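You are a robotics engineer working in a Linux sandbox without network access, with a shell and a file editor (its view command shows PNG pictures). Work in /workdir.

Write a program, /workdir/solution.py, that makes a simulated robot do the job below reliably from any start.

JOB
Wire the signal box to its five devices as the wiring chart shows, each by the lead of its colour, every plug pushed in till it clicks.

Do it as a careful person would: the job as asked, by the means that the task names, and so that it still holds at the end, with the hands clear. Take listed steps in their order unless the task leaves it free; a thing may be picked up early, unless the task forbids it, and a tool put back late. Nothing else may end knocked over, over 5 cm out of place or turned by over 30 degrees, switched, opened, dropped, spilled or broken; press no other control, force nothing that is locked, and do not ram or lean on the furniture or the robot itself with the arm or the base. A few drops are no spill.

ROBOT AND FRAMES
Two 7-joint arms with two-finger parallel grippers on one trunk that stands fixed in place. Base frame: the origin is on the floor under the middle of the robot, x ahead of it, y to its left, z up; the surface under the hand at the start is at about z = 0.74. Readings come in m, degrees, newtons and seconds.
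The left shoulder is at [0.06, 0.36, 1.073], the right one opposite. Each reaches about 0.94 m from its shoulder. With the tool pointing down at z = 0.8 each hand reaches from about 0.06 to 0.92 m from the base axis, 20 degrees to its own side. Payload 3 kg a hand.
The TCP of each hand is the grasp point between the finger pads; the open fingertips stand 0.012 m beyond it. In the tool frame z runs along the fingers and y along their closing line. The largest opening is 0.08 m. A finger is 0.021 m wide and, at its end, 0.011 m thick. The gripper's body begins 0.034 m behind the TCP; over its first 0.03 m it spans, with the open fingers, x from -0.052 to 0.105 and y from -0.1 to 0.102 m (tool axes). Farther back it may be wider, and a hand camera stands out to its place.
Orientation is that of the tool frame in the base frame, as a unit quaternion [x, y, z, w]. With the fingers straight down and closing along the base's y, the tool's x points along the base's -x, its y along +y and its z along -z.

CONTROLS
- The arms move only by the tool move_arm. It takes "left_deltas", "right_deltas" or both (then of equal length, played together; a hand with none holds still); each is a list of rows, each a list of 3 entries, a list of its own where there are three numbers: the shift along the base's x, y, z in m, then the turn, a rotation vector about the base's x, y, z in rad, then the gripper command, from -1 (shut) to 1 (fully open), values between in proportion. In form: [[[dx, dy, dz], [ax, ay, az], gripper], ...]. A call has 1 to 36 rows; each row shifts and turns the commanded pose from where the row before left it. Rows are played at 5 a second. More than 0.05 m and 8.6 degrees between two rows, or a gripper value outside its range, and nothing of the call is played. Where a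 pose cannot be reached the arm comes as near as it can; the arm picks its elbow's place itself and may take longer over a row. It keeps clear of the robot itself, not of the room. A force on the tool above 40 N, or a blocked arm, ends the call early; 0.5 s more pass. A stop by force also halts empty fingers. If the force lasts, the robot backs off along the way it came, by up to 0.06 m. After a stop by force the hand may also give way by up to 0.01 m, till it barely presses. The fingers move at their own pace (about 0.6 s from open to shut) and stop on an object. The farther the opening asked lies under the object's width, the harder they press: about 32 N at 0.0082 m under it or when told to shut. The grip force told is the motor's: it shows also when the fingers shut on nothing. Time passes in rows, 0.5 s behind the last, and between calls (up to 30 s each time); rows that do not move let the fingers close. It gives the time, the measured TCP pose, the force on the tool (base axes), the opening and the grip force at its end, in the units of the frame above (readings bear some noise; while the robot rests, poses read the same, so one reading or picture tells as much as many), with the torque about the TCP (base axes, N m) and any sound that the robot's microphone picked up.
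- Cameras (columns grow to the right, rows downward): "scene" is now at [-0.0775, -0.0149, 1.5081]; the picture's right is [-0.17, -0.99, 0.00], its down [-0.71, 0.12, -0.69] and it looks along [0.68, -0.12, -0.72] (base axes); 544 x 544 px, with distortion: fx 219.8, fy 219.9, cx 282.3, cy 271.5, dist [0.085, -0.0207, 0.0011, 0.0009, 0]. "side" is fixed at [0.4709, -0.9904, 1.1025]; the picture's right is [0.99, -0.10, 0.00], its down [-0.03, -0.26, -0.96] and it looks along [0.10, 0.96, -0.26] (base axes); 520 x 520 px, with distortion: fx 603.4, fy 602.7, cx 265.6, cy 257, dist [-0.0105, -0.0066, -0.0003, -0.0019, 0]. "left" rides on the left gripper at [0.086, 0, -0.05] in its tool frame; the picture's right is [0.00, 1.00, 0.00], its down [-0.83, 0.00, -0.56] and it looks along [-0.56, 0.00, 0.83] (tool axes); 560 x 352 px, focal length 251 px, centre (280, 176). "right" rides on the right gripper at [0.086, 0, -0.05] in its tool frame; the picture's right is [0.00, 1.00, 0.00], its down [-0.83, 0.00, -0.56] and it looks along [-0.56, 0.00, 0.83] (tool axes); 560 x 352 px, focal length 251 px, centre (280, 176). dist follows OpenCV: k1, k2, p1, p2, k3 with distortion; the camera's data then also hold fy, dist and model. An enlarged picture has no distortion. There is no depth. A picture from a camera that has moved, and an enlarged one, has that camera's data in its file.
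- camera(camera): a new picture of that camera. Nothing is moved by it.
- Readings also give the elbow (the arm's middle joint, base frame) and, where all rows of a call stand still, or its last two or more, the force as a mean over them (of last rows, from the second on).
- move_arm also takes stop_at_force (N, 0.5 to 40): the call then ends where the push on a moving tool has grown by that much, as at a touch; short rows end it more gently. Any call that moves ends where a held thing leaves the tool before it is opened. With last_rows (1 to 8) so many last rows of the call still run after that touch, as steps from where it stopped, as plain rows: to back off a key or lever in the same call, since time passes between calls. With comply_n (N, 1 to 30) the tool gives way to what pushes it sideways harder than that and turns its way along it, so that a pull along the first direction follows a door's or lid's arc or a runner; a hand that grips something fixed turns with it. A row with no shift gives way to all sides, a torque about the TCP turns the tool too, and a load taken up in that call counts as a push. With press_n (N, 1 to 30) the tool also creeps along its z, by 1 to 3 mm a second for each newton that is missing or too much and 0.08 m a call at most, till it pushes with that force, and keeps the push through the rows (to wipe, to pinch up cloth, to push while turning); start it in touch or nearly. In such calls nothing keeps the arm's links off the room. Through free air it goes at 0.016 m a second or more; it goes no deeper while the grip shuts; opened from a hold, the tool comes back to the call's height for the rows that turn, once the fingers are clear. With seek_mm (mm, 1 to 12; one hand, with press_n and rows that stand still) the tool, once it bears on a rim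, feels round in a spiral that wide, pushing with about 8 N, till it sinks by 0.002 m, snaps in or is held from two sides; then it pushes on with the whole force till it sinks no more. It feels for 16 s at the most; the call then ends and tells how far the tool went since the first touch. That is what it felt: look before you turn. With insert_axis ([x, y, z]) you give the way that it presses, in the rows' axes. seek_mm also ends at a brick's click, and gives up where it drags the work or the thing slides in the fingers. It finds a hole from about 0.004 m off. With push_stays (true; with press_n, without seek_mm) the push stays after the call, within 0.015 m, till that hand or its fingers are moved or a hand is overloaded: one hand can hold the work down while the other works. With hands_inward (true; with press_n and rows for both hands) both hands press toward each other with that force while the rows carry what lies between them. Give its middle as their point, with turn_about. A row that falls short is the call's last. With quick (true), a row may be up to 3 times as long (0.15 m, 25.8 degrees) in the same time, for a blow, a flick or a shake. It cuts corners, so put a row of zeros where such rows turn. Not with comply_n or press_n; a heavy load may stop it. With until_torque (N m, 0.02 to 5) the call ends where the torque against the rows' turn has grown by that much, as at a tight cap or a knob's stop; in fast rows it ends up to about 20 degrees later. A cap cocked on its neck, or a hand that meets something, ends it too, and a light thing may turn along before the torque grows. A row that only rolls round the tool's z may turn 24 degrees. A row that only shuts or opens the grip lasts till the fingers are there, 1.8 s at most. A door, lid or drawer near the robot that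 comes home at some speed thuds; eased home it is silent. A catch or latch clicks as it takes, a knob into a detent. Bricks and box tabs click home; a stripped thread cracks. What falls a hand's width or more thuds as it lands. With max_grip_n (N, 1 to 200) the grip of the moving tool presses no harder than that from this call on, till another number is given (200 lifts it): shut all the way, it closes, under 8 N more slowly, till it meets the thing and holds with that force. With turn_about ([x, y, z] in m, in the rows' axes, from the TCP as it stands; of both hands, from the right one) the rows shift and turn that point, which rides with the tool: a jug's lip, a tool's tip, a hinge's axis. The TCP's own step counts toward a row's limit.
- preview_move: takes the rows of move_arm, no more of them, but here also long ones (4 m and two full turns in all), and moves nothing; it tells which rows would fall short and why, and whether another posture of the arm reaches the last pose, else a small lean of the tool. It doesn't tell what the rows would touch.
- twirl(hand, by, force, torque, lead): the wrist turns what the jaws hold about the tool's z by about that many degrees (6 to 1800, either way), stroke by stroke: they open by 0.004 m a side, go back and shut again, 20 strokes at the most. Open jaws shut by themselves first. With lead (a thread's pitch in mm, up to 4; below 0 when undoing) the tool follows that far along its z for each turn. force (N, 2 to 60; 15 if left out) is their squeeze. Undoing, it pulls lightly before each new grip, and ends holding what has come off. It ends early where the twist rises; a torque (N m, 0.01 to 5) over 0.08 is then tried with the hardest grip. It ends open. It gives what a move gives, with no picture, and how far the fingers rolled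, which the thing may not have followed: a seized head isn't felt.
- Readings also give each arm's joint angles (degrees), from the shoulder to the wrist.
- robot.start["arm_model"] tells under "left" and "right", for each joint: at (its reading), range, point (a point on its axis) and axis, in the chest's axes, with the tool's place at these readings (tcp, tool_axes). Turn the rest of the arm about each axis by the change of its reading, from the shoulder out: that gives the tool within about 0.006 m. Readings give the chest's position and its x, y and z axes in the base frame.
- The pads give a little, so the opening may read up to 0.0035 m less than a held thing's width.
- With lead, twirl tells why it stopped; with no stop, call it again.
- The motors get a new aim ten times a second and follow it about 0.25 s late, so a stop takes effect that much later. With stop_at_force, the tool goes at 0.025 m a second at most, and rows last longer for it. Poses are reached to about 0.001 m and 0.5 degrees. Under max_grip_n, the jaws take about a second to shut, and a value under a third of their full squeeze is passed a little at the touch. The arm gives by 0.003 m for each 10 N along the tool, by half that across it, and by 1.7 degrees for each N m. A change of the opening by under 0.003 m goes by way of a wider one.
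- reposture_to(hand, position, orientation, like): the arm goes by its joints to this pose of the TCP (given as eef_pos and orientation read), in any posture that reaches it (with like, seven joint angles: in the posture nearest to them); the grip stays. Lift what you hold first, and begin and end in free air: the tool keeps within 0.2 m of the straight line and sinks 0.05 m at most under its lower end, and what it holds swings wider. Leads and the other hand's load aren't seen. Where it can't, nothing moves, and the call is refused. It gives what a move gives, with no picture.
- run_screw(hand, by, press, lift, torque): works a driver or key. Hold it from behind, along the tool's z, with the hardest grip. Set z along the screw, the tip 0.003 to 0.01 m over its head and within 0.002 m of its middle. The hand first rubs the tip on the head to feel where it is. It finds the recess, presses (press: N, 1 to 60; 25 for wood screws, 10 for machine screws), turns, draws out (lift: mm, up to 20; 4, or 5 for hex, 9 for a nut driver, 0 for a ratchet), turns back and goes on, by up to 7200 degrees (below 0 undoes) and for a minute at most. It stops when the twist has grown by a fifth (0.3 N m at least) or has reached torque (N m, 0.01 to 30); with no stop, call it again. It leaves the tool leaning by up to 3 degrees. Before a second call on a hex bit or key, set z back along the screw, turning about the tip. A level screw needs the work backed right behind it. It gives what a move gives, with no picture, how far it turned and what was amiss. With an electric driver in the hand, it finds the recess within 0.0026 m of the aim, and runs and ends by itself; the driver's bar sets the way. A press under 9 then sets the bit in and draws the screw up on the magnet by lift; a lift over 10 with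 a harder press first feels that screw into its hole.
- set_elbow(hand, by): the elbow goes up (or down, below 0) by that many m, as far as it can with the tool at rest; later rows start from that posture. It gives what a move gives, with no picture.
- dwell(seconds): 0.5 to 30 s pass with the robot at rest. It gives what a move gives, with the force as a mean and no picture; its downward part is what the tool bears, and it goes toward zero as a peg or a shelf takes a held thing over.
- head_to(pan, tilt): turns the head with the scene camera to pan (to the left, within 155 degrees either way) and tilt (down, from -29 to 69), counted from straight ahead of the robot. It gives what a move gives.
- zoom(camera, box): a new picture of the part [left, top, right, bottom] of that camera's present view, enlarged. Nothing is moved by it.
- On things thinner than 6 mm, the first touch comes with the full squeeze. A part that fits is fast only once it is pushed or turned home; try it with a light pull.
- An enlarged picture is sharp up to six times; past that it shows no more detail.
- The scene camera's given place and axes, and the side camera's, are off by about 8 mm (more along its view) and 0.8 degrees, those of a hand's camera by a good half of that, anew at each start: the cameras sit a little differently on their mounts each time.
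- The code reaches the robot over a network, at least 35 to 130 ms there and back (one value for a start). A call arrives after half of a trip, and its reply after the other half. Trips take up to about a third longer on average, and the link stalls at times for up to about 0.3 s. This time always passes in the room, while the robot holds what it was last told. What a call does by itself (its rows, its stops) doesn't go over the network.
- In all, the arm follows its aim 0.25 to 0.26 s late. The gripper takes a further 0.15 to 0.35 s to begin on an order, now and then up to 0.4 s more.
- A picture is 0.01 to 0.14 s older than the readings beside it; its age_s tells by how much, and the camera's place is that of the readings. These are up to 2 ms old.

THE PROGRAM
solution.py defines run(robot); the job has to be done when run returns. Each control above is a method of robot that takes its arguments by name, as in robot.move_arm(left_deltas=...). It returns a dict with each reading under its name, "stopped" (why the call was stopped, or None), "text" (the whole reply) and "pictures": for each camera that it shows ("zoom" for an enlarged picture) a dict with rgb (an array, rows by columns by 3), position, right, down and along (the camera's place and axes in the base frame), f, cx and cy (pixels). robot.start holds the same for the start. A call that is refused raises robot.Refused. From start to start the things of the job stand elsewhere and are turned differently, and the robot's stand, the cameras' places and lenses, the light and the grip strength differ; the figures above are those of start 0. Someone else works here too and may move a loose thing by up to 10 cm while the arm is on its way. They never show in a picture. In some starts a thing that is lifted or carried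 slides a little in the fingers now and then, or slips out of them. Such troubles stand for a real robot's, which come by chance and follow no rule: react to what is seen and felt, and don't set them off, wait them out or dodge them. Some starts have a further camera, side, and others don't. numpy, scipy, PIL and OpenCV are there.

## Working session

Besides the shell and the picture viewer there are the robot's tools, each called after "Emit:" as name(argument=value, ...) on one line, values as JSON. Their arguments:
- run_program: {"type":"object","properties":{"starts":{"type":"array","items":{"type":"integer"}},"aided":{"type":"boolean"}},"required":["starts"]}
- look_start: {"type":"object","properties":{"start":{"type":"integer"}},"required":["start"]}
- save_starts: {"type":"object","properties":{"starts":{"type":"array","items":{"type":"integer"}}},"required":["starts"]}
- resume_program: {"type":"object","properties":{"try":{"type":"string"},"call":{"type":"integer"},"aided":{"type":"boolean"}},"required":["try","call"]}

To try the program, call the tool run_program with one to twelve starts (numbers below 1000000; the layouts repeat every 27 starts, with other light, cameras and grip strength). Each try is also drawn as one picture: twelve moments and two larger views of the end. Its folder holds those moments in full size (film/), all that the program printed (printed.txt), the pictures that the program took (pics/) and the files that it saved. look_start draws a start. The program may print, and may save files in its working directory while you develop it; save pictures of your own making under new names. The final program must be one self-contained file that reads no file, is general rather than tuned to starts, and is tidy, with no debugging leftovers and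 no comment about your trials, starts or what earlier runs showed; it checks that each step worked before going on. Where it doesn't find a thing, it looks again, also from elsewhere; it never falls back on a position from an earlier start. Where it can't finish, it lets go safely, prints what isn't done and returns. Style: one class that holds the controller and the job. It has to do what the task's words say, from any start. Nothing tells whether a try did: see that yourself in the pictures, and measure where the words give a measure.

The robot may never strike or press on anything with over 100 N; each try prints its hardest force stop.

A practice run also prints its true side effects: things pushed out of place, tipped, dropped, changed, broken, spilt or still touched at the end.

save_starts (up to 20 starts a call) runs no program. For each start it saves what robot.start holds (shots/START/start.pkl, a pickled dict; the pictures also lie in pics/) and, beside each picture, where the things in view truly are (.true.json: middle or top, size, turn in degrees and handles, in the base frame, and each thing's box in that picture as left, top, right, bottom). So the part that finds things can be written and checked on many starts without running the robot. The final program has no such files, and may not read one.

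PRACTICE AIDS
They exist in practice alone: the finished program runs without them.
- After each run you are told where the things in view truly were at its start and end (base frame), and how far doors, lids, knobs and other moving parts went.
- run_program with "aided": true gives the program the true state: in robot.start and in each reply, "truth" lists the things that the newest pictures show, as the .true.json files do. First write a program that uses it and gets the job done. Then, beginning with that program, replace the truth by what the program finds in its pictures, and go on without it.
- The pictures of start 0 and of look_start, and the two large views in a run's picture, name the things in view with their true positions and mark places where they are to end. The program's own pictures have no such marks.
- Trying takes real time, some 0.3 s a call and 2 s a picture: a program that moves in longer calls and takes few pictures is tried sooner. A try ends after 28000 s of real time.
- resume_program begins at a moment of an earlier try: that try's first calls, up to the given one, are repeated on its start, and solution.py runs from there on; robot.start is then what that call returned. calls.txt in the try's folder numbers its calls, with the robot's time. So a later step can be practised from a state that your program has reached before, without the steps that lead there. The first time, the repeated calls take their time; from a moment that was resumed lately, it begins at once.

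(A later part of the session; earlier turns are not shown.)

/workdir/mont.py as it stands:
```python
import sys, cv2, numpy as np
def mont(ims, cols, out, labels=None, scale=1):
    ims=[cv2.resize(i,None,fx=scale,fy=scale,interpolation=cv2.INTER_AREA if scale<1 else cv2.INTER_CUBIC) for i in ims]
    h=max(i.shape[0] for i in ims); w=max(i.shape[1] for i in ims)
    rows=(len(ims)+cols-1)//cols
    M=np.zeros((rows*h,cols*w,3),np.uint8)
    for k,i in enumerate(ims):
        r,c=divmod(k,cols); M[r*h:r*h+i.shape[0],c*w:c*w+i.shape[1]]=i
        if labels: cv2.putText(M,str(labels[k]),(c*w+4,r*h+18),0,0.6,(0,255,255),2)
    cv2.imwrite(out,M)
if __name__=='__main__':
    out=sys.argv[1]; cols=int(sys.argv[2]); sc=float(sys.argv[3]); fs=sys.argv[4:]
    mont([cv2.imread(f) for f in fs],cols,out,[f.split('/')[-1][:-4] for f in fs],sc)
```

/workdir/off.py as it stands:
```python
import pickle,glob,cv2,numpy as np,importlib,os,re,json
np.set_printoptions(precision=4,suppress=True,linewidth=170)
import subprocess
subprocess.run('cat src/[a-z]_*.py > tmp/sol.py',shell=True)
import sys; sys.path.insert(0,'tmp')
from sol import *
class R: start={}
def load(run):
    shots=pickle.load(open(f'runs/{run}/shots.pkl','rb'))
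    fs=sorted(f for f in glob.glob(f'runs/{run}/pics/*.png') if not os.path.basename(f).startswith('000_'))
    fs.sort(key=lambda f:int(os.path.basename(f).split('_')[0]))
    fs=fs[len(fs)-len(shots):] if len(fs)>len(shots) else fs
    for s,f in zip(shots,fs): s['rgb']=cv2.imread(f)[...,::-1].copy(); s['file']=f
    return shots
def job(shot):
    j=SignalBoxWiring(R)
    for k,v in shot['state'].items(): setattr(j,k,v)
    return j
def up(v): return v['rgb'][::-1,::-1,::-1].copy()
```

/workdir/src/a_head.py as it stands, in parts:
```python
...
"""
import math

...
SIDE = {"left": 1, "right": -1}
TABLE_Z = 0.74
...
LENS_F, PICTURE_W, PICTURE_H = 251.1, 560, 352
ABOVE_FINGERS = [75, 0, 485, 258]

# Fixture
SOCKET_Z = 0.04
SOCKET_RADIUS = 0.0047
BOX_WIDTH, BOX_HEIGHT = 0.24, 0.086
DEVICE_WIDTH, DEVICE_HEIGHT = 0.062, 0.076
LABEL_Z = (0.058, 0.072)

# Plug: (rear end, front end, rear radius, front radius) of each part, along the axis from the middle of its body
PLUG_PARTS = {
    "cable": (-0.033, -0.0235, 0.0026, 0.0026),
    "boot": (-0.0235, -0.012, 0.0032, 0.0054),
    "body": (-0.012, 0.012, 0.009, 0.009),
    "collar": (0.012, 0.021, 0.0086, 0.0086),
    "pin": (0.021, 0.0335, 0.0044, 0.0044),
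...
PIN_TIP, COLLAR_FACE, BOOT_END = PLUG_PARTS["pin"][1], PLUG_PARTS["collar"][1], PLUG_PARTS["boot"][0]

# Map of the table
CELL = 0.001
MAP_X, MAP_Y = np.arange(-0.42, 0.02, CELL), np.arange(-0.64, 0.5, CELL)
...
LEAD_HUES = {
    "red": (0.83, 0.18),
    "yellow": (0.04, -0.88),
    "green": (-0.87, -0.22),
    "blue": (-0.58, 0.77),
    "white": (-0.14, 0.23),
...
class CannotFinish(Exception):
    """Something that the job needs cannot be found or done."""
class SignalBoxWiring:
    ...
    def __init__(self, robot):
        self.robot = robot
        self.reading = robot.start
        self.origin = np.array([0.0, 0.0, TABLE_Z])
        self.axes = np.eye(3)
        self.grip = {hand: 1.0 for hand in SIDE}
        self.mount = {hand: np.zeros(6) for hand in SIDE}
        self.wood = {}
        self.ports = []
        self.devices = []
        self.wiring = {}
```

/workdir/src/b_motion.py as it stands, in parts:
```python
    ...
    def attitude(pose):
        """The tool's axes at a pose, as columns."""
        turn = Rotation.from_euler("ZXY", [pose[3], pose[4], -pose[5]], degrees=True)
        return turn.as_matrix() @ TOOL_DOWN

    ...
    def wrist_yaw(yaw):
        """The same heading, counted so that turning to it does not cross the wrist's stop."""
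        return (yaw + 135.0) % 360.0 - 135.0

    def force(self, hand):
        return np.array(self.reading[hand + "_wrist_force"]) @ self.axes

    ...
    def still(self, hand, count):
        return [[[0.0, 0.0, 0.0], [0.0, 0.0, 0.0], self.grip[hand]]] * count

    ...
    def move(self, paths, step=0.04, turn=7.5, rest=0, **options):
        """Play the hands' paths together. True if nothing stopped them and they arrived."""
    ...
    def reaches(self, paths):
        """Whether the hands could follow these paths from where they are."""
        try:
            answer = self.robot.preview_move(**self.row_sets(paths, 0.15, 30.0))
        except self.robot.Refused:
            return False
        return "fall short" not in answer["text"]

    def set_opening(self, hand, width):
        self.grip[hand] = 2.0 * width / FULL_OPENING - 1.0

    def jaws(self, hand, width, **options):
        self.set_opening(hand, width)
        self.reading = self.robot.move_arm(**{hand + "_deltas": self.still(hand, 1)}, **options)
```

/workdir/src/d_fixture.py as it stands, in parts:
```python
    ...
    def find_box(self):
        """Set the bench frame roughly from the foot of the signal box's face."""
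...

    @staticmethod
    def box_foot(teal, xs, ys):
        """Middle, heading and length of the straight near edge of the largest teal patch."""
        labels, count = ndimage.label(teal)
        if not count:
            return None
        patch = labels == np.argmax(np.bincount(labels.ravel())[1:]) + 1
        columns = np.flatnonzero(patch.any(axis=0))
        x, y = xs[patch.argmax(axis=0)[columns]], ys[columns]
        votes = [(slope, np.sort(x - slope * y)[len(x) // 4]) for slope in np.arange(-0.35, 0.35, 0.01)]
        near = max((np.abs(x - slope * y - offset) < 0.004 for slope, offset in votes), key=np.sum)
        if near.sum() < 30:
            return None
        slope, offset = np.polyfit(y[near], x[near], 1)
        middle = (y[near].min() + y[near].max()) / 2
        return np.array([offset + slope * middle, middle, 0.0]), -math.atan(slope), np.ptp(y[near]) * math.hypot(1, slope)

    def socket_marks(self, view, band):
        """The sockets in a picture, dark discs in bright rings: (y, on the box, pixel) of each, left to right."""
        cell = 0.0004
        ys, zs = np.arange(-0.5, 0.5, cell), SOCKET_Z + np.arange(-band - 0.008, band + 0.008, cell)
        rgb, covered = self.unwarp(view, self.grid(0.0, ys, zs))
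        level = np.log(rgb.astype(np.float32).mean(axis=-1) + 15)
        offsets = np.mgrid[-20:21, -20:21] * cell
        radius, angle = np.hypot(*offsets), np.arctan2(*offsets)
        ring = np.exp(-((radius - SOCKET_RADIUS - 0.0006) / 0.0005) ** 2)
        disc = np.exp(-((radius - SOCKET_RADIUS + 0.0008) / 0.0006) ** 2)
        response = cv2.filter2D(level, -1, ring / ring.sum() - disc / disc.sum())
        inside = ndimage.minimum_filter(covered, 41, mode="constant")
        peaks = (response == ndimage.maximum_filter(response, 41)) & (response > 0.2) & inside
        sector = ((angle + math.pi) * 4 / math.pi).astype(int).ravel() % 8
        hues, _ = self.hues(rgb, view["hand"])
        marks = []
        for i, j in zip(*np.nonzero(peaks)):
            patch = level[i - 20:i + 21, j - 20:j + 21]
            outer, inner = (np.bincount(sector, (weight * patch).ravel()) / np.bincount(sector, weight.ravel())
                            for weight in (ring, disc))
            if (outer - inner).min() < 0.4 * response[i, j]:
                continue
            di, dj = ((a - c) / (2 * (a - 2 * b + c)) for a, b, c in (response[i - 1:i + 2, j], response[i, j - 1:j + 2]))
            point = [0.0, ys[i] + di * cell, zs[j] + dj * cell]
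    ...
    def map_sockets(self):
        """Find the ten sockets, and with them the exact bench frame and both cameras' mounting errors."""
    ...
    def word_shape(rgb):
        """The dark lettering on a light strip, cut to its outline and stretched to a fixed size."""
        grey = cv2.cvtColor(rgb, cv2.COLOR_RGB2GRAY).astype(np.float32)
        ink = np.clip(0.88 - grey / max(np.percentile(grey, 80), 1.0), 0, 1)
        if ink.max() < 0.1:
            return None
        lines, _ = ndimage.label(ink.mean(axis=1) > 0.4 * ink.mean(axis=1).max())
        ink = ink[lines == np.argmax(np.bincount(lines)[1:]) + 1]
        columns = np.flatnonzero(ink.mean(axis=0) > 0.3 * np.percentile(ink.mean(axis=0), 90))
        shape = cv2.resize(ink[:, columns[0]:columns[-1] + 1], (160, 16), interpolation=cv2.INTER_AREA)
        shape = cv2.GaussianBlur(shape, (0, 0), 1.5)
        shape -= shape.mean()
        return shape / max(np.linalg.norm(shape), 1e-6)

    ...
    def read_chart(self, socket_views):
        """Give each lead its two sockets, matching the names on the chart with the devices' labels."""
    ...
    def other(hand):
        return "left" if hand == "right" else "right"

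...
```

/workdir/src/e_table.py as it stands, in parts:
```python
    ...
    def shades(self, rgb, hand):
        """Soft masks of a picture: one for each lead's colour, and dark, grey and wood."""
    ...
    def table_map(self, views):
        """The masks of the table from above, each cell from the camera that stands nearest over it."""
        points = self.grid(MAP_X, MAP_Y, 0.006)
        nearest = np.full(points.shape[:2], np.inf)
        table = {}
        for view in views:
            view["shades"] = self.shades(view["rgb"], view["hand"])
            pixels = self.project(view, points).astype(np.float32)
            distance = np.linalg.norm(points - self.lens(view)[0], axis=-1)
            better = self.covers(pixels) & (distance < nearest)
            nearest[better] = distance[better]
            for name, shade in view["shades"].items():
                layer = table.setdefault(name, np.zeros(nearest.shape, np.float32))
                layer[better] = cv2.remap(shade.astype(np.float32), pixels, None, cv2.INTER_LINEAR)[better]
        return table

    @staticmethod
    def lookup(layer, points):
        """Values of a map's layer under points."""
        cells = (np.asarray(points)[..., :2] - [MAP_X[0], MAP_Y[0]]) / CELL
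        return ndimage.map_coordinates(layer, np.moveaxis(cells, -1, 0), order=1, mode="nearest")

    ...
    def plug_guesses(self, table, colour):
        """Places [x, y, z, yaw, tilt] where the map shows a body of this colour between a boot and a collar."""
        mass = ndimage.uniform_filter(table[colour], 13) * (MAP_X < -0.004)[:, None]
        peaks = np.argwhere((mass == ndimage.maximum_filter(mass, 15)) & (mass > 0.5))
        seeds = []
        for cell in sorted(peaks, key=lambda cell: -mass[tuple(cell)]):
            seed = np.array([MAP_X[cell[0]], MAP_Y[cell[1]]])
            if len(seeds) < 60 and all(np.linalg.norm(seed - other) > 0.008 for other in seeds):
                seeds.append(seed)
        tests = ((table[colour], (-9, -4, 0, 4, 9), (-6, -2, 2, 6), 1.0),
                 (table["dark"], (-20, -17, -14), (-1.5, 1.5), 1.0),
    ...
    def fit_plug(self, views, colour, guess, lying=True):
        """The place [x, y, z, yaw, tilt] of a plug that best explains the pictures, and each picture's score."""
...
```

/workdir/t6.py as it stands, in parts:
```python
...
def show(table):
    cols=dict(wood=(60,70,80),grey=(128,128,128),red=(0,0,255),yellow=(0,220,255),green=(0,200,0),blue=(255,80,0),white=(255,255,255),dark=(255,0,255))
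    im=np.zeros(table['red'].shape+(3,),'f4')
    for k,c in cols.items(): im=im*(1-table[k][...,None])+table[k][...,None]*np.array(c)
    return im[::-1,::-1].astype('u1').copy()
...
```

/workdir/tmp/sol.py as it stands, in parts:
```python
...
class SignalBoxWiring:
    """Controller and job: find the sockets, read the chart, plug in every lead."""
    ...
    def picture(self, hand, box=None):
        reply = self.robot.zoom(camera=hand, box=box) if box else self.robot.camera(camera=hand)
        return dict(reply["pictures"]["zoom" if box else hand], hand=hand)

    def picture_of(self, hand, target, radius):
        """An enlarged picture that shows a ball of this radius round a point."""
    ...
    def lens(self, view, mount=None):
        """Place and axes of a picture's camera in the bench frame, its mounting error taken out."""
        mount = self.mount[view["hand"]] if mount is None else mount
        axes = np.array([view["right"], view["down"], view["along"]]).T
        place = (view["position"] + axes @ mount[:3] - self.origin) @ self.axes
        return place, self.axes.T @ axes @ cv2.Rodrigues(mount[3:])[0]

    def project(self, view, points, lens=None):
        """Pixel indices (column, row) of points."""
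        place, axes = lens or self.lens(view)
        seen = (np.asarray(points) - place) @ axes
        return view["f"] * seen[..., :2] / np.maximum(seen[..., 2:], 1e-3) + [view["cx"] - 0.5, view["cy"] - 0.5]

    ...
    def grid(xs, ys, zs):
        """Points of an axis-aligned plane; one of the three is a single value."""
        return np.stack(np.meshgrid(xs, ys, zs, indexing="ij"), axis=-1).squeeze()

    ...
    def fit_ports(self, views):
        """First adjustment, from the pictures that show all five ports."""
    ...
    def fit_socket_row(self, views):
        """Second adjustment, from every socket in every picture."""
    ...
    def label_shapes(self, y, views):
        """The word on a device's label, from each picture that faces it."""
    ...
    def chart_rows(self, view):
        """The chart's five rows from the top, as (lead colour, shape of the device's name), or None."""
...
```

View /workdir/start0/pics/000_scene.png

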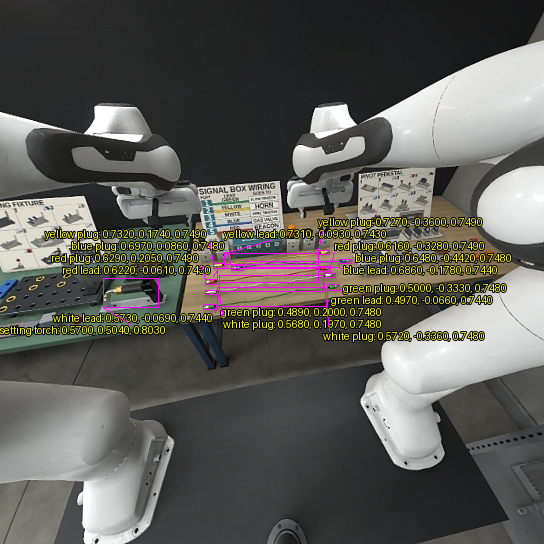

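View /workdir/tmp/a.png

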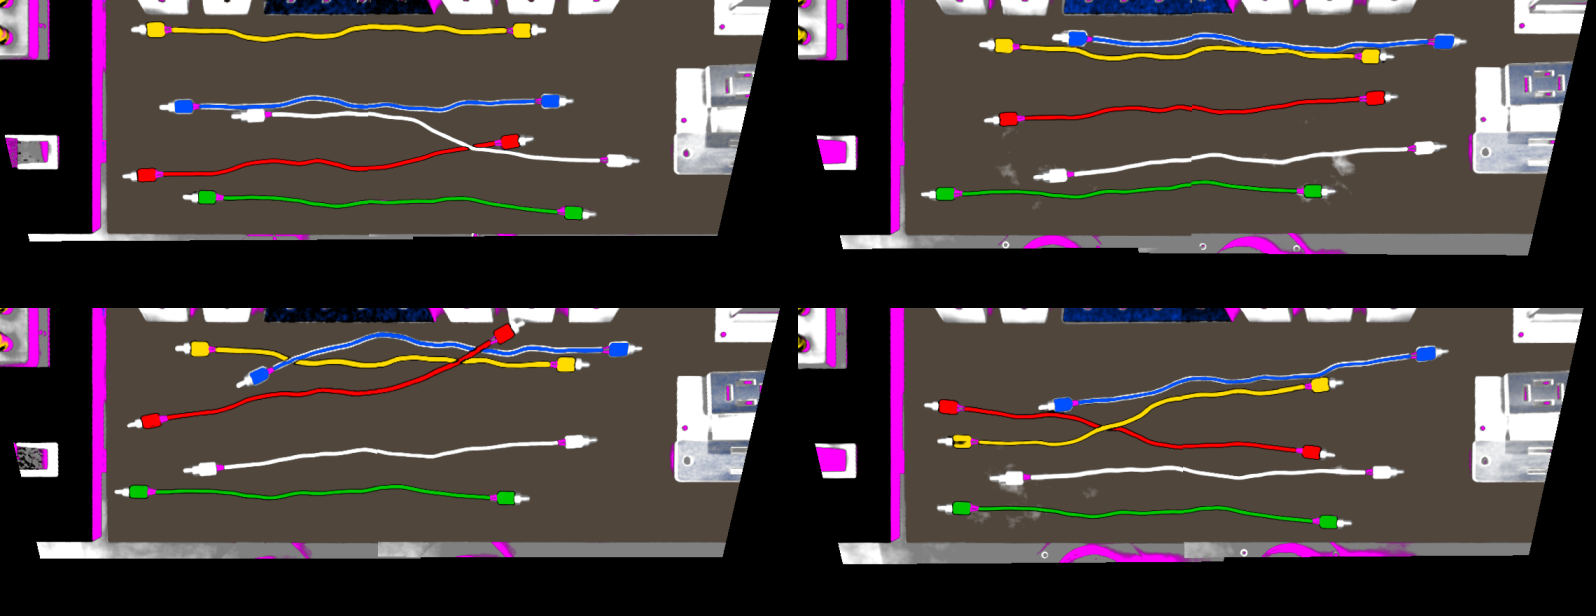

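```bash
cd /workdir && cat > t5.py <<'EOF'
from off import *
from mont import mont
ims=[]
orig=SignalBoxWiring.word_shape
def ws(rgb):
    s=orig(rgb)
    a=cv2.resize(rgb[...,::-1].copy(),(280,56))
    b=np.zeros((28,280,3),'u1') if s is None else cv2.cvtColor(cv2.resize(np.clip(128-s*3000,0,255).astype('u1'),(280,28)),cv2.COLOR_GRAY2BGR)
    ims.append(cv2.copyMakeBorder(np.vstack([a,b]),2,2,2,2,0)); return s
SignalBoxWiring.word_shape=staticmethod(ws)
for run in ['008_start6','008_start8','008_start20']:
    S=load(run); V=[s for s in S if 'socket_views' in s['who']][:10]
    j=job(V[0]); j.fit_ports(V);j.fit_socket_row(V)
    labels=[j.label_shapes(y,V) for y in j.devices[:1]]
    n=len(ims)
    rows=j.chart_rows(S[-3]); ims[n:]=[ims[n+3]]
mont(ims,3,'tmp/b.png')
EOF
python3 t5.py
```

```text
(no output)
```

View /workdir/tmp/b.png

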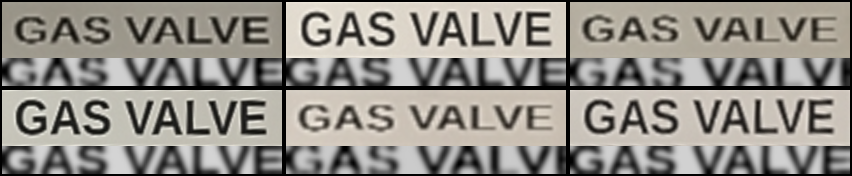

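```bash
cd /workdir && python3 - <<'EOF'
import re
s=open('src/d_fixture.py').read()
s=s.replace("columns = np.flatnonzero(ink.mean(axis=0) > 0.3 * np.percentile(ink.mean(axis=0), 90))","columns = np.flatnonzero(ink.max(axis=0) > 0.3 * np.percentile(ink.max(axis=0), 90))")
open('src/d_fixture.py','w').write(s)
EOF
python3 t6.py 008_start6 008_start8 008_start20 008_start23 008_start24 | grep 008
python3 - <<'EOF'
import json,glob,numpy as np,pickle
for s in range(27):
    T={}
    for f in glob.glob(f'/workdir/shots/{s}/pics/*.true.json'):
        for t in json.load(open(f))['things']: T[(t['name'],tuple(np.round(t.get('centre',t.get('top',[0])),3)))]=t
    if s==0: print({k[0] for k in T}); print([t for k,t in T.items() if 'plug' in k[0]][0])
    box=[t for k,t in T.items() if 'box' in k[0]]
    P=[t for k,t in T.items() if 'plug' in k[0]]
    if s==0: print(box[:1])
    break
st=pickle.load(open('/workdir/shots/0/start.pkl','rb'))
print([(j['at'],j['range']) for j in st['arm_model']['right']['joints']] if 'joints' in st['arm_model']['right'] else st['arm_model']['right'])
EOF
```

```text
008_start6 [1 3 4 0 2] [0.87 0.99 0.87 0.95 0.98] [0.23 0.17 0.33 0.22 0.19]
008_start8 [1 3 4 0 2] [0.83 0.97 0.87 0.89 0.99] [0.17 0.19 0.33 0.21 0.18]
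008_start20 [1 3 4 0 2] [0.82 0.99 0.9  0.9  0.98] [0.22 0.18 0.34 0.23 0.16]
008_start23 [1 3 4 0 2] [0.9  0.99 0.79 0.92 0.98] [0.22 0.2  0.37 0.25 0.17]
008_start24 [1 3 4 0 2] [0.93 0.98 0.85 0.96 0.98] [0.23 0.19 0.38 0.22 0.18]
{'yellow plug', 'red lead', 'red plug', 'blue lead', 'blue plug', 'green lead', 'green plug', 'white lead', 'setting torch', 'yellow lead', 'white plug'}
{'name': 'blue plug', 'centre': [0.697, 0.086, 0.748], 'size': [0.018, 0.018, 0.057], 'yaw': 4.0, 'tilt': 90, 'foot_top_z': [0.737, 0.76], 'box': [189, 147, 220, 157]}
[]
{'at': [8.83, -9.75, 5.37, 124.26, 1.0, 65.45, 13.71], 'range': [[-164.0, 164.0], [-99.0, 99.0], [-164.0, 164.0], [6.0, 174.0], [-164.0, 164.0], [-33.0, 179.0], [-209.0, 119.0]], 'point': [[0.06, -0.36, 0.0], [0.06, -0.36, 0.0], [0.0071, -0.3682, 0.3114], [0.0859, -0.3482, 0.3253], [0.4582, -0.2558, 0.2409], [0.4582, -0.2558, 0.2409], [0.5437, -0.235, 0.1339]], 'axis': [[0.0, 0.0, 1.0], [-0.1535, 0.9882, 0.0], [-0.1674, -0.026, 0.9856], [-0.244, 0.9696, -0.0159], [0.8837, 0.2156, -0.4154], [-0.237, 0.9715, 0.0], [0.0, 0.0, -1.0]], 'slides': [False, False, False, False, False, False, False], 'tcp': [0.5437, -0.235, 0.0339], 'tool_axes': [[-1.0, 0.0, 0.0], [0.0, 1.0, 0.0], [0.0, 0.0, -1.0]]}
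```

```bash
cd /workdir && python3 - <<'EOF'
s=open('src/a_head.py').read()
s=s.replace('''ABOVE_FINGERS = [75, 0, 485, 258]
''','''ABOVE_FINGERS = [75, 0, 485, 258]
WRIST_STOP = 119.0
# Boxes in the tool frame as (x, y, z) ranges; a finger's y counts from its pad
FINGER_BOXES = (((-0.0105, 0.0105), (0.0, 0.014), (-0.02, 0.012)), ((-0.0105, 0.0105), (0.0, 0.026), (-0.034, -0.02)))
HAND_BOXES = (
    ((-0.012, 0.012), (-0.102, 0.102), (-0.045, -0.034)),
    ((-0.02, 0.02), (-0.102, 0.102), (-0.092, -0.045)),
    ((-0.052, -0.03), (-0.016, 0.016), (-0.085, -0.045)),
    ((0.073, 0.092), (-0.012, 0.012), (-0.062, -0.049)),
    ((0.02, 0.111), (-0.012, 0.012), (-0.08, -0.071)),
)
''')
s=s.replace('''LABEL_Z = (0.058, 0.072)
''','''LABEL_Z = (0.058, 0.072)
DEVICE_TOP, TOP_SET_BACK = 0.145, 0.008
''')
s=s.replace('''# Map of the table''','''CABLE_HEIGHT, PLUG_HEIGHT, CLUTTER_HEIGHT = 0.005, 0.018, 0.03
LEAD_LENGTH = 0.48

# Handling
GRASP_PITCH, RAKE_PITCH = 25.0, 30.0
GRASP_STATION = -0.0035
HELD_WIDTH = (0.0125, 0.0175)
CARRY_Z, CARRY_X, CLEAR_Z = 0.072, -0.125, 0.17
TOUCH_FORCE, PUSH_FORCE, PULL_FORCE, DRAG_FORCE = 3.0, 20.0, 3.0, 8.0

# Map of the table''')
s=s.replace('''        self.wiring = {}
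''','''        self.wiring = {}
        self.seated = set()
        self.table = {}
        self.views = []
        self.free = []
''')
open('src/a_head.py','w').write(s)

s=open('src/d_fixture.py').read()
i=s.index('    @staticmethod\n    def other(hand)')
tail=s[i:]; s=s[:i].rstrip()+'\n'
open('src/d_fixture.py','w').write(s)
s=open('src/b_motion.py').read()
s+='''
    @staticmethod
    def lookout(hand):
        """The pose from which a hand's camera sees its half of the table."""
        return np.array([-0.14, -0.05 + 0.22 * SIDE[hand], 0.31, 0, 0, -18])

    def parking(self, hand):
        """A pose out of the other arm's way."""
        x, y, _ = ([0.46, 0.46 * SIDE[hand], TABLE_Z] - self.origin) @ self.axes
        return np.array([x, y, 0.33, 0, 0, 0])

    def travel(self, goals):
        """Bring hands to poses in free air; a hand without a goal gets out of the way. True if they arrived."""
        goals = {hand: goals[hand] if hand in goals else self.parking(hand) for hand in SIDE}
        for attempt in range(3):
            away = {hand: [goal] for hand, goal in goals.items() if not self.is_at(hand, goal)}
            if not away:
                return True
            if attempt == 2:
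                for hand in away:
                    self.reposture(hand, goals[hand])
            else:
                self.move(away, rest=2)
        return all(self.is_at(hand, goal) for hand, goal in goals.items())

    def is_at(self, hand, goal):
        miss = self.pose(hand) - goal
        return np.linalg.norm(miss[:3]) < 0.003 and np.linalg.norm(miss[3:]) < 2.0

    def reposture(self, hand, goal):
        """Go to a pose by the joints, in the posture most like that of the start."""
        try:
            self.reading = self.robot.reposture_to(
                hand=hand, position=(self.origin + self.axes @ goal[:3]).tolist(),
                orientation=Rotation.from_matrix(self.axes @ self.attitude(goal)).as_quat().tolist(),
                like=list(self.robot.start[hand + "_joint angles"]))
        except self.robot.Refused:
            pass

    @staticmethod
    def changed(pose, **values):
        """A copy of a pose with some of its numbers replaced."""
        names = ("x", "y", "z", "yaw", "roll", "pitch")
        return np.array([values.get(name, number) for name, number in zip(names, pose)], float)

    def feel(self, hand, goal, force=TOUCH_FORCE):
        """Go slowly to a pose, but no farther than to a touch. True if the hand touched something."""
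        self.move({hand: [goal]}, step=0.004, stop_at_force=force)
        return bool(self.reading["stopped"])

    def withdraw(self, hand):
        """Lift a hand straight up and then away from the sockets."""
        here = self.pose(hand)
        raised = self.changed(here, z=max(here[2], 0.1))
        self.move({hand: [raised, self.changed(here, x=min(here[0], CARRY_X), z=max(here[2], CLEAR_Z))]})
'''
open('src/b_motion.py','w').write(s)

s=open('src/e_table.py').read()
s=s.replace('''cv2.INTER_LINEAR)[better]
        return table
''','''cv2.INTER_LINEAR)[better]
        bare = table["wood"] + sum(table[colour] for colour in LEAD_HUES if colour not in ("white", "green")) > 0.4
        disc = cv2.getStructuringElement(cv2.MORPH_ELLIPSE, (29, 29))
        table["clutter"] = cv2.morphologyEx((~bare).astype(np.float32), cv2.MORPH_OPEN, disc)
        return table
''')
s=s.replace('''mass = ndimage.uniform_filter(table[colour], 13) * (MAP_X < -0.004)[:, None]''','''mass = ndimage.uniform_filter(table[colour] * (1 - table["clutter"]), 13) * (MAP_X < -0.004)[:, None]''')
open('src/e_table.py','w').write(s)
EOF
cat > src/f_survey.py <<'EOF'
    def survey(self, shift=(0.0, 0.0)):
        """Look over the table: note which plugs sit in their sockets and where the free ones lie."""
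        self.travel({hand: self.lookout(hand) + [shift[0], shift[1] * side, 0, 0, 0, 0] for hand, side in SIDE.items()})
        self.views = [self.picture(hand, ABOVE_FINGERS) for hand in SIDE]
        self.table = self.table_map(self.views)
        self.free = [(colour, plug) for colour in self.wiring for plug in self.free_plugs(colour)]
        self.table["height"] = self.height_map()

    def view_of(self, point):
        """The picture of the last survey that was taken nearest to a point."""
        return min(self.views, key=lambda view: np.linalg.norm(self.lens(view)[0] - point[:3]))

    def open_sockets(self, colour):
        return sorted(y for y in self.wiring[colour] if y not in self.seated)

    @staticmethod
    def seat(y):
        """The place of a plug that sits in the socket at y."""
        return np.array([-COLLAR_FACE, y, SOCKET_Z, 0.0, 0.0])

    def free_plugs(self, colour):
        """The places of a lead's plugs that lie on the table, from right to left."""
        wanted, found = len(self.open_sockets(colour)), []
        for likeness, guess in self.plug_guesses(self.table, colour)[:wanted + 3] if wanted else ():
            view = self.view_of(guess)
            pixel = self.project(view, guess[:3])
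            if any(np.linalg.norm(self.project(view, self.seat(y)[:3]) - pixel) < 14 for y in self.seated):
                continue
            plug, (score,) = self.fit_plug([view], colour, guess)
            if score > 0.25:
                found.append((likeness + score, plug))
        best = sorted(found, key=lambda item: -item[0])[:wanted]
        return sorted((plug for _, plug in best), key=lambda plug: plug[1])

    def footprint(self, plug, parts):
        """The map's cells under some parts of a plug."""
        canvas = np.zeros((len(MAP_X), len(MAP_Y)), np.uint8)
        ahead, across = self.heading(plug[3])[:2], self.heading(plug[3] + 90)[:2]
        for rear, front, rear_radius, front_radius in (PLUG_PARTS[part] for part in parts):
            corners = plug[:2] + np.array([rear * ahead + rear_radius * across, front * ahead + front_radius * across,
                                           front * ahead - front_radius * across, rear * ahead - rear_radius * across])
            cv2.fillConvexPoly(canvas, np.round((corners - [MAP_X[0], MAP_Y[0]]) / CELL).astype(np.int32)[:, ::-1], 1)
        return canvas

    def height_map(self):
        """How high things stand on each cell of the table, with a margin round them."""
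        leads = np.max([self.table[colour] for colour in LEAD_HUES], axis=0) > 0.6
        height = np.maximum(leads * CABLE_HEIGHT, self.table["clutter"] * CLUTTER_HEIGHT * (MAP_X < -0.004)[:, None])
        for _, plug in self.free:
            height = np.maximum(height, self.footprint(plug, ("boot", "body", "collar", "pin")) * PLUG_HEIGHT)
        for y in self.seated:
            height[np.ix_(MAP_X > -0.085, np.abs(MAP_Y - y) < 0.009)] = SOCKET_Z + 0.005
            height[np.ix_(MAP_X > -0.045, np.abs(MAP_Y - y) < 0.011)] = SOCKET_Z + 0.012
        row = np.abs(MAP_Y - (max(self.devices) + min(self.devices)) / 2) < (np.ptp(self.devices) + DEVICE_WIDTH) / 2 + 0.003
        height[np.ix_(MAP_X > -0.002, row)] = BOX_HEIGHT + 0.003
        height[np.ix_(MAP_X > TOP_SET_BACK - 0.002, row)] = DEVICE_TOP
        return ndimage.maximum_filter(height, 3).astype(np.float32)
EOF
cat > src/g_plan.py <<'EOF'
    # ---------------------------------------------------------------- planning

    @staticmethod
    @functools.lru_cache(maxsize=None)
    def hand_points(opening):
        """Points that fill the hand, in the tool frame."""
        def fill(box, step):
            ticks = [np.linspace(low, high, math.ceil((high - low) / step) + 1) for low, high in box]
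            return np.stack(np.meshgrid(*ticks), axis=-1).reshape(-1, 3)

        finger = np.vstack([fill(box, 0.004) for box in FINGER_BOXES]) + [0.0, opening / 2, 0.0]
        return np.vstack([finger, finger * [1, -1, 1], *(fill(box, 0.012) for box in HAND_BOXES)])

    @staticmethod
    def touch_height(pitch):
        """The TCP's height when the fingertips rest on the table."""
        return 0.012 * math.cos(math.radians(pitch)) + 0.0105 * abs(math.sin(math.radians(pitch)))

    def obstruction(self, pose, opening):
        """How far above a pose the things on the table would stop a hand that comes down to it."""
        points = pose[:3] + self.hand_points(round(opening, 3)) @ self.attitude(pose).T
        return (self.lookup(self.table["height"], points) - points[:, 2]).max()

    def wrist_allows(self, hand, pose):
        """A first guess at whether the wrist can turn this far."""
        x, y, _ = self.origin + self.axes @ pose[:3]
        return math.degrees(math.atan2(y - 0.36 * SIDE[hand], x - 0.06)) - pose[3] < WRIST_STOP + 10

    def grasp_pose(self, plug, skew):
        """The pose that takes a plug from behind, the hand turned by `skew` against its axis."""
        x, y, _ = plug[:3] + GRASP_STATION * self.heading(plug[3])
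        return np.array([x, y, self.touch_height(GRASP_PITCH), self.wrist_yaw(plug[3] + skew), 0.0, GRASP_PITCH])

    def grasps(self, plug):
        """Ways to take a plug, the best first: (cost, skew, opening, height of the fingertips)."""
        own = ndimage.maximum_filter(self.footprint(plug, PLUG_PARTS), 7)
        others = self.table["height"] * (1 - own)
        ways = []
        for skew in (0, -12, 12, -24, 24, -35, 35):
            pose, slant = self.grasp_pose(plug, skew), math.radians(abs(skew))
            least = 2 * (PLUG_HEIGHT / 2 + 0.0105 * math.sin(slant)) / math.cos(slant)
            options = []
            for play, cost in ((0.009, 0.15), (0.016, 0.0), (0.026, 0.1)):
                blocked = self.obstruction(pose, least + play)
                gap = self.grid(np.linspace(-0.006, 0.012, 7), np.linspace(-0.5, 0.5, 15) * (least + play), 0.0)
                between = self.lookup(others, pose[:3] + gap @ Rotation.from_euler("z", pose[3], degrees=True).as_matrix().T)
                if max(blocked, between.max()) < CABLE_HEIGHT + 0.002:
                    crowded = blocked > 0.002 or np.mean(between > 0.002) > 0.04
                    options.append((cost + (skew / 30) ** 2 + 1.2 * crowded, skew, least + play, CABLE_HEIGHT * crowded))
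            ways += sorted(options)[:1]
        return sorted(ways)

    def socket_pose(self, y, held, gap):
        """The pose that holds a plug level before the socket at y, its tip this far from the face."""
        tip, axis = held
        pose = np.array([0.0, 0.0, 0.0, 0.0, 0.0, math.degrees(math.atan2(axis[2], -axis[0]))])
        pose[:3] = [-gap, y, SOCKET_Z] - self.attitude(pose) @ tip
        return pose

    def hold(self, pose, plug):
        """A plug's tip and axis in the frame of a tool that has shut on it at this pose."""
        tool = self.attitude(pose)
        middle, axis = (plug[:3] - pose[:3]) @ tool * [1, 0, 1], self.heading(pose[3]) @ tool
        return middle + PIN_TIP * axis, axis

    def carry_path(self, start, goal):
        """From a grasp to above a goal, low over the leads and turning well clear of the devices."""
        raised = self.changed(start, z=CARRY_Z)
        return [raised, self.changed(raised, x=min(start[0], CARRY_X)),
                self.changed(goal, x=min(goal[0], CARRY_X), z=CARRY_Z), self.changed(goal, z=CARRY_Z)]

    def hands_for(self, *poses):
        """The hands whose wrist may allow these poses, the nearer first."""
        y = (self.origin + self.axes @ np.mean(poses, axis=0)[:3])[1]
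        hands = sorted(SIDE, key=lambda hand: -SIDE[hand] * y)
        return [hand for hand in hands if all(self.wrist_allows(hand, pose) for pose in poses)]

    def can_carry(self, hand, start, goal):
        return self.reaches({hand: [self.changed(start, z=CLEAR_Z), start, *self.carry_path(start, goal), goal]})

    def clear_spot(self, y, yaw):
        """A pose near y for laying a plug down where the fingers can come at it again."""
        room = ndimage.distance_transform_edt(self.table["height"] < 0.002) * CELL
        spots = self.grid(np.arange(-0.22, -0.12, 0.005), y + np.arange(-0.05, 0.051, 0.005), 0.0).reshape(-1, 3)
        x, y, _ = spots[np.argmax(np.minimum(self.lookup(room, spots), 0.035) - 0.1 * np.abs(spots[:, 1] - y))]
        return np.array([x, y, self.touch_height(GRASP_PITCH), yaw, 0.0, GRASP_PITCH])

    def cable_points(self, colour):
        """Points along a lead's cable, and the cable's heading at each."""
        mask = (self.table[colour] > 0.6) & (self.table["height"] < CABLE_HEIGHT + 0.002)
        points = np.argwhere(mask) * CELL + [MAP_X[0], MAP_Y[0]]
        found = []
        for point in points[::12]:
            near = points[np.linalg.norm(points - point, axis=1) < 0.011]
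            if len(near) < 40:
                continue
            spread, axes = np.linalg.eigh(np.cov(near.T))
            middle = near.mean(axis=0)
            if spread[1] > 5 * spread[0] and all(np.linalg.norm(middle - other) > 0.008 for other, _ in found):
                found.append((middle, math.degrees(math.atan2(axes[1, 1], axes[0, 1]))))
        return found

    def rakes(self, colour, plug):
        """Poses that set the shut fingers down between the sockets and a plug's cable, the best first."""
        ways = []
        for point, heading in self.cable_points(colour):
            distance = np.linalg.norm(point - plug[:2])
            if abs(math.sin(math.radians(heading))) < 0.5 or point[0] < CARRY_X - 0.03:
                continue
            for gap in np.arange(0.008, 0.03, 0.003):
                pose = np.array([point[0] + gap, point[1], self.touch_height(RAKE_PITCH), 0.0, 0.0, RAKE_PITCH])
                if self.obstruction(pose, 0.0) < 0.0015:
                    ways.append((abs(distance - 0.055) + abs(gap - 0.014), pose))
        return [pose for _, pose in sorted(ways, key=lambda way: way[0])]
EOF
cat > src/h_act.py <<'EOF'
    # ---------------------------------------------------------------- handling

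    def come_down(self, hand, pose, opening, height):
        """Bring a hand to a height over a pose, the other one out of its way."""
        self.set_opening(hand, opening)
        return (self.travel({hand: self.changed(pose, z=CLEAR_Z)})
                and self.move({hand: [self.changed(pose, z=pose[2] + height)]}, step=0.03, rest=2))

    def touch_down(self, hand, pose, tips=0.0):
        """Lower the fingertips to just over the table, or over a cable that lies there. False if they meet more."""
        self.feel(hand, self.changed(pose, z=pose[2] + (tips or -0.002)))
        height = self.pose(hand)[2] - pose[2]
        if height > CABLE_HEIGHT + 0.004:
            return False
        self.move({hand: [self.changed(pose, z=pose[2] + max(height + 0.0007, tips))]}, rest=1)
        return True

    def holds_plug(self, hand):
        return HELD_WIDTH[0] < self.opening(hand) < HELD_WIDTH[1]

    def close_look(self, hand, colour, plug):
        """A plug's place once more, from close by; None if it is no longer there."""
        view = self.picture_of(hand, plug[:3], 0.04)
        view["shades"] = self.shades(view["rgb"], hand)
        fitted, (score,) = self.fit_plug([view], colour, plug)
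        return fitted if score > 0.2 and np.linalg.norm(fitted[:2] - plug[:2]) < 0.012 else None

    def pick_up(self, hand, colour, plug, grasp):
        """Take a plug from the table; gives how it sits in the hand, or None."""
        _, skew, opening, tips = grasp
        if not self.come_down(hand, self.grasp_pose(plug, skew), opening, 0.05):
            return None
        plug = self.close_look(hand, colour, plug)
        if plug is None:
            return None
        pose = self.grasp_pose(plug, skew)
        self.move({hand: [self.changed(pose, z=pose[2] + 0.035)]}, rest=1)
        if not self.touch_down(hand, pose, tips):
            return None
        self.jaws(hand, 0.0)
        if not self.holds_plug(hand):
            self.jaws(hand, opening)
            return None
        return self.hold(self.pose(hand), plug)

    def carry(self, hand, goal):
        """Carry the held plug to above a goal. True if it is still in the hand there."""
        return self.move({hand: self.carry_path(self.pose(hand), goal)}, step=0.025, turn=6.0, rest=2) and self.holds_plug(hand)

    def let_go(self, hand):
        self.jaws(hand, PLUG_HEIGHT + 0.01)

    def lay_down(self, hand, spot):
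        """Lay the held plug on the table."""
        if self.carry(hand, spot) or self.opening(hand) > 0.003:
            self.feel(hand, self.changed(self.pose(hand), z=spot[2] + 0.001))
        self.let_go(hand)

    def push_home(self, hand, y, held):
        """Bring the held plug's tip to the socket at y and push it in. True if it has clicked and holds."""
        for seek in (4, 8):
            before = self.socket_pose(y, held, 0.006)
            if self.feel(hand, before, DRAG_FORCE):
                return False
            self.move({hand: [before]}, rest=1)
            self.feel(hand, self.socket_pose(y, held, -0.004))
            self.reading = self.robot.move_arm(**{hand + "_deltas": self.still(hand, 5)}, press_n=PUSH_FORCE, seek_mm=seek,
                                               insert_axis=self.axes[:, 0].tolist())
            clicked = "snap" in self.reading["text"] or "click" in self.reading["text"]
            if self.is_fast(hand) and clicked:
                return True
            if not self.holds_plug(hand):
                return False
            self.feel(hand, self.changed(self.pose(hand), x=before[0]), DRAG_FORCE)
        return False

    def is_fast(self, hand):
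        """Try the held plug with a light pull."""
        here = self.pose(hand)
        for _ in range(12):
            if self.force(hand)[0] > PULL_FORCE:
                return True
            here[0] += min(self.force(hand)[0] - PULL_FORCE, -2.5) * 0.0002
            self.move({hand: [here]}, rest=1)
        return False

    def plug_in(self, hand, colour, plug, grasp, y):
        """Take a plug and put it into the socket at y; where that fails, it is left on the table."""
        held = self.pick_up(hand, colour, plug, grasp)
        if held is not None:
            if self.carry(hand, self.socket_pose(y, held, 0.008)) and self.push_home(hand, y, held):
                self.seated.add(y)
                self.let_go(hand)
            else:
                self.lay_down(hand, self.clear_spot(y, 0.0))
        self.withdraw(hand)

    def rake(self, hand, pose, length):
        """Draw what lies behind the shut fingers toward the robot."""
        if self.come_down(hand, pose, 0.0, 0.05) and self.touch_down(hand, pose):
            here = self.pose(hand)
            self.feel(hand, self.changed(here, x=here[0] - length), DRAG_FORCE)
            self.move({hand: [self.pose(hand) + [0.012, 0, 0.015, 0, 0, 0]]})
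        self.withdraw(hand)
EOF
cat > src/i_job.py <<'EOF'
    # --------------------------------------------------------------------- job

    def errands(self):
        """Each free plug with its socket, in the order in which to try them: (colour, plug, socket's y)."""
        errands = []
        for colour in self.wiring:
            plugs, sockets = [plug for name, plug in self.free if name == colour], self.open_sockets(colour)
            if len(plugs) < len(sockets):
                continue
            for plug, y in zip(plugs, sockets):
                order = (len(sockets), -np.mean(plugs, axis=0)[0], abs(plug[1] - y))
                errands.append((order, colour, plug, y))
        return [errand[1:] for errand in sorted(errands, key=lambda errand: errand[0])]

    def try_rake(self, colour, plug):
        for pose in self.rakes(colour, plug)[:1]:
            for hand in self.hands_for(pose):
                if self.reaches({hand: [self.changed(pose, z=CLEAR_Z), pose]}):
                    self.rake(hand, pose, max(0.05, pose[0] + 0.125))
                    return True
        return False

    def try_plug_in(self, colour, plug, y, grasps):
        for grasp in grasps[:4]:
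            start = self.grasp_pose(plug, grasp[1])
            goal = self.socket_pose(y, self.hold(start, plug), -0.016)
            for hand in self.hands_for(start, goal):
                if self.can_carry(hand, start, goal):
                    self.plug_in(hand, colour, plug, grasp, y)
                    return True
        return False

    def try_hand_over(self, colour, plug, y, grasps):
        for grasp in grasps[:4]:
            start = self.grasp_pose(plug, grasp[1])
            spot = self.clear_spot((plug[1] + y) / 2, start[3] / 2)
            for hand in self.hands_for(start, spot):
                if self.can_carry(hand, start, spot):
                    if self.pick_up(hand, colour, plug, grasp) is not None:
                        self.lay_down(hand, spot)
                    self.withdraw(hand)
                    return True
        return False

    def next_step(self):
        """Do the most useful thing that the last survey allows. False if there is none."""
        errands = [(colour, plug, y, self.grasps(plug)) for colour, plug, y in self.errands()]
        for colour, plug, _, grasps in sorted(errands, key=lambda errand: -errand[1][0]):
            if not grasps and plug[0] > CARRY_X and self.try_rake(colour, plug):
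                return True
        return any(self.try_plug_in(*errand) or self.try_hand_over(*errand) for errand in errands)

    def wire(self):
        self.find_box()
        self.read_chart(self.map_sockets())
        for _ in range(30):
            self.survey()
            if len(self.seated) == 10:
                return
            if not self.next_step():
                raise CannotFinish("no way was found to the remaining plugs")
EOF
sed -i 's/^import math$/import functools\nimport math/' src/a_head.py
cat > t7.py <<'EOF'
from off import *
from mont import mont
from t6 import show
import sys,time
def offline(S,k):
    j=job(S[k]); j.views=S[k:k+2] if k!=-2 else S[-2:]
    if not j.wiring: j.wiring={c:[j.ports[i],j.devices[d]] for i,(c,d) in enumerate(zip(['green','yellow','white','blue','red'],[1,3,4,0,2]))}
    j.table=j.table_map(j.views)
    j.free=[(c,p) for c in j.wiring for p in j.free_plugs(c)]
    j.table['height']=j.height_map()
    return j
def px(p): return (int((MAP_Y[-1]-p[1])/CELL),int((MAP_X[-1]-p[0])/CELL))
def draw(j):
    im=show(j.table); cl=j.table['clutter'][::-1,::-1]>0.5; im[cl]=im[cl]//3
    for c,p in j.free:
        g=j.grasps(p)
        if g:
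            pose=j.grasp_pose(p,g[0][1]); a=j.heading(pose[3]+90)
            for s in (1,-1): cv2.line(im,px(pose[:3]+s*a*g[0][2]/2),px(pose[:3]+s*a*(g[0][2]/2+.014)),(0,140,255) if g[0][3] else (255,255,0),3)
        else:
            cv2.circle(im,px(p),20,(0,0,255),1)
            for r in j.rakes(c,p)[:1]: cv2.circle(im,px(r),6,(0,255,255),2)
    return im
if __name__=='__main__':
    ims=[]
    for run in sys.argv[1:]:
        t=time.time(); j=offline(load(run),-2); t1=time.time()-t; ims.append(draw(j)); print(run,len(j.free),round(t1,1),round(time.time()-t,1))
    mont(ims,2,'tmp/a.png',scale=0.7)
EOF
python3 t7.py 008_start6 008_start8 008_start13 008_start20 008_start23 008_start24
```

```text
Traceback (most recent call last):
  File "/workdir/t7.py", line 27, in <module>
    t=time.time(); j=offline(load(run),-2); t1=time.time()-t; ims.append(draw(j)); print(run,len(j.free),round(t1,1),round(time.time()-t,1))
                     ~~~~~~~^^^^^^^^^^^^^^
  File "/workdir/t7.py", line 7, in offline
    if not j.wiring: j.wiring={c:[j.ports[i],j.devices[d]] for i,(c,d) in enumerate(zip(['green','yellow','white','blue','red'],[1,3,4,0,2]))}
                                  ~~~~~~~^^^
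IndexError: list index out of range
```

View /workdir/tmp/a.png

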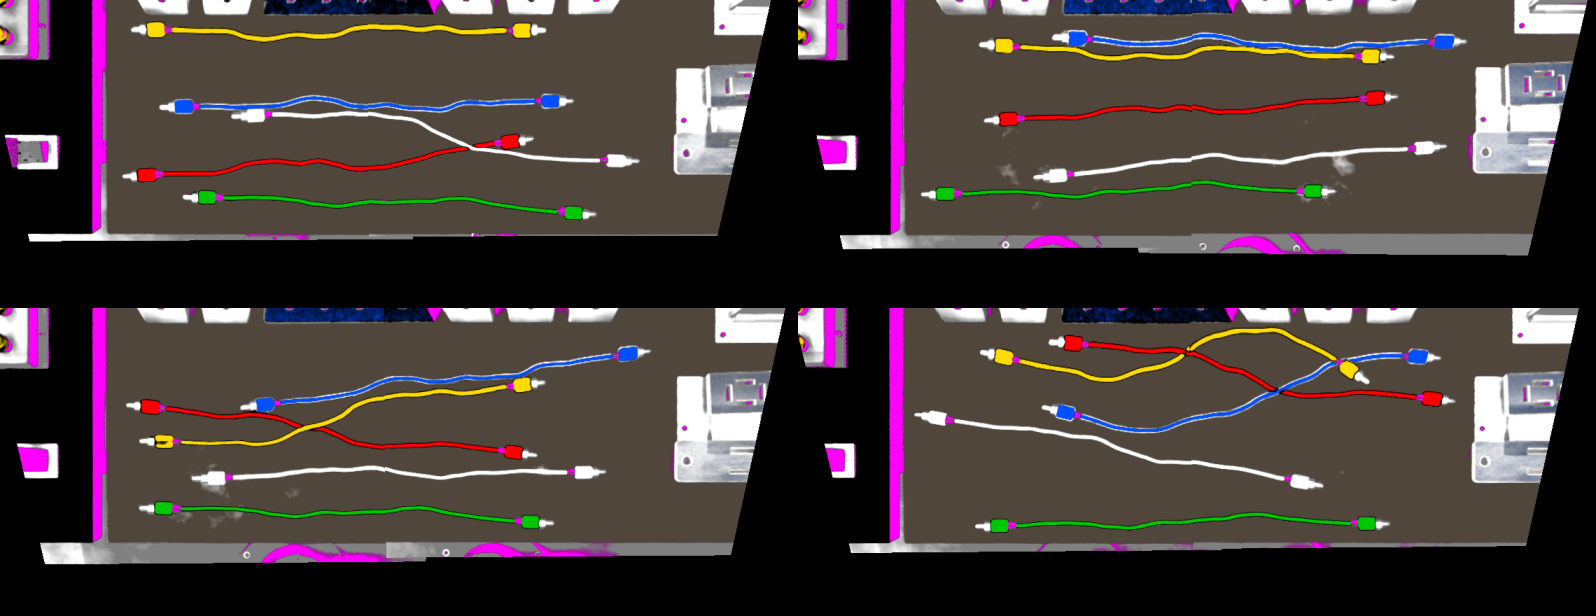

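```bash
cd /workdir && python3 - <<'EOF'
s=open('t7.py').read()
s=s.replace("    j=job(S[k]); j.views","    j=job(S[k])\n    if not j.ports:\n        V=[s for s in S if 'socket_views' in s['who']][:10]; j=job(V[0]); j.fit_ports(V);j.fit_socket_row(V)\n    j.views")
open('t7.py','w').write(s)
EOF
python3 t7.py 008_start6 008_start8 008_start13 008_start20 008_start23 008_start24
```

```text
008_start6 10 6.5 7.5
008_start8 10 2.5 3.7
008_start13 10 2.7 3.7
008_start20 10 3.2 3.9
008_start23 10 5.8 7.2
008_start24 10 5.0 5.9
```

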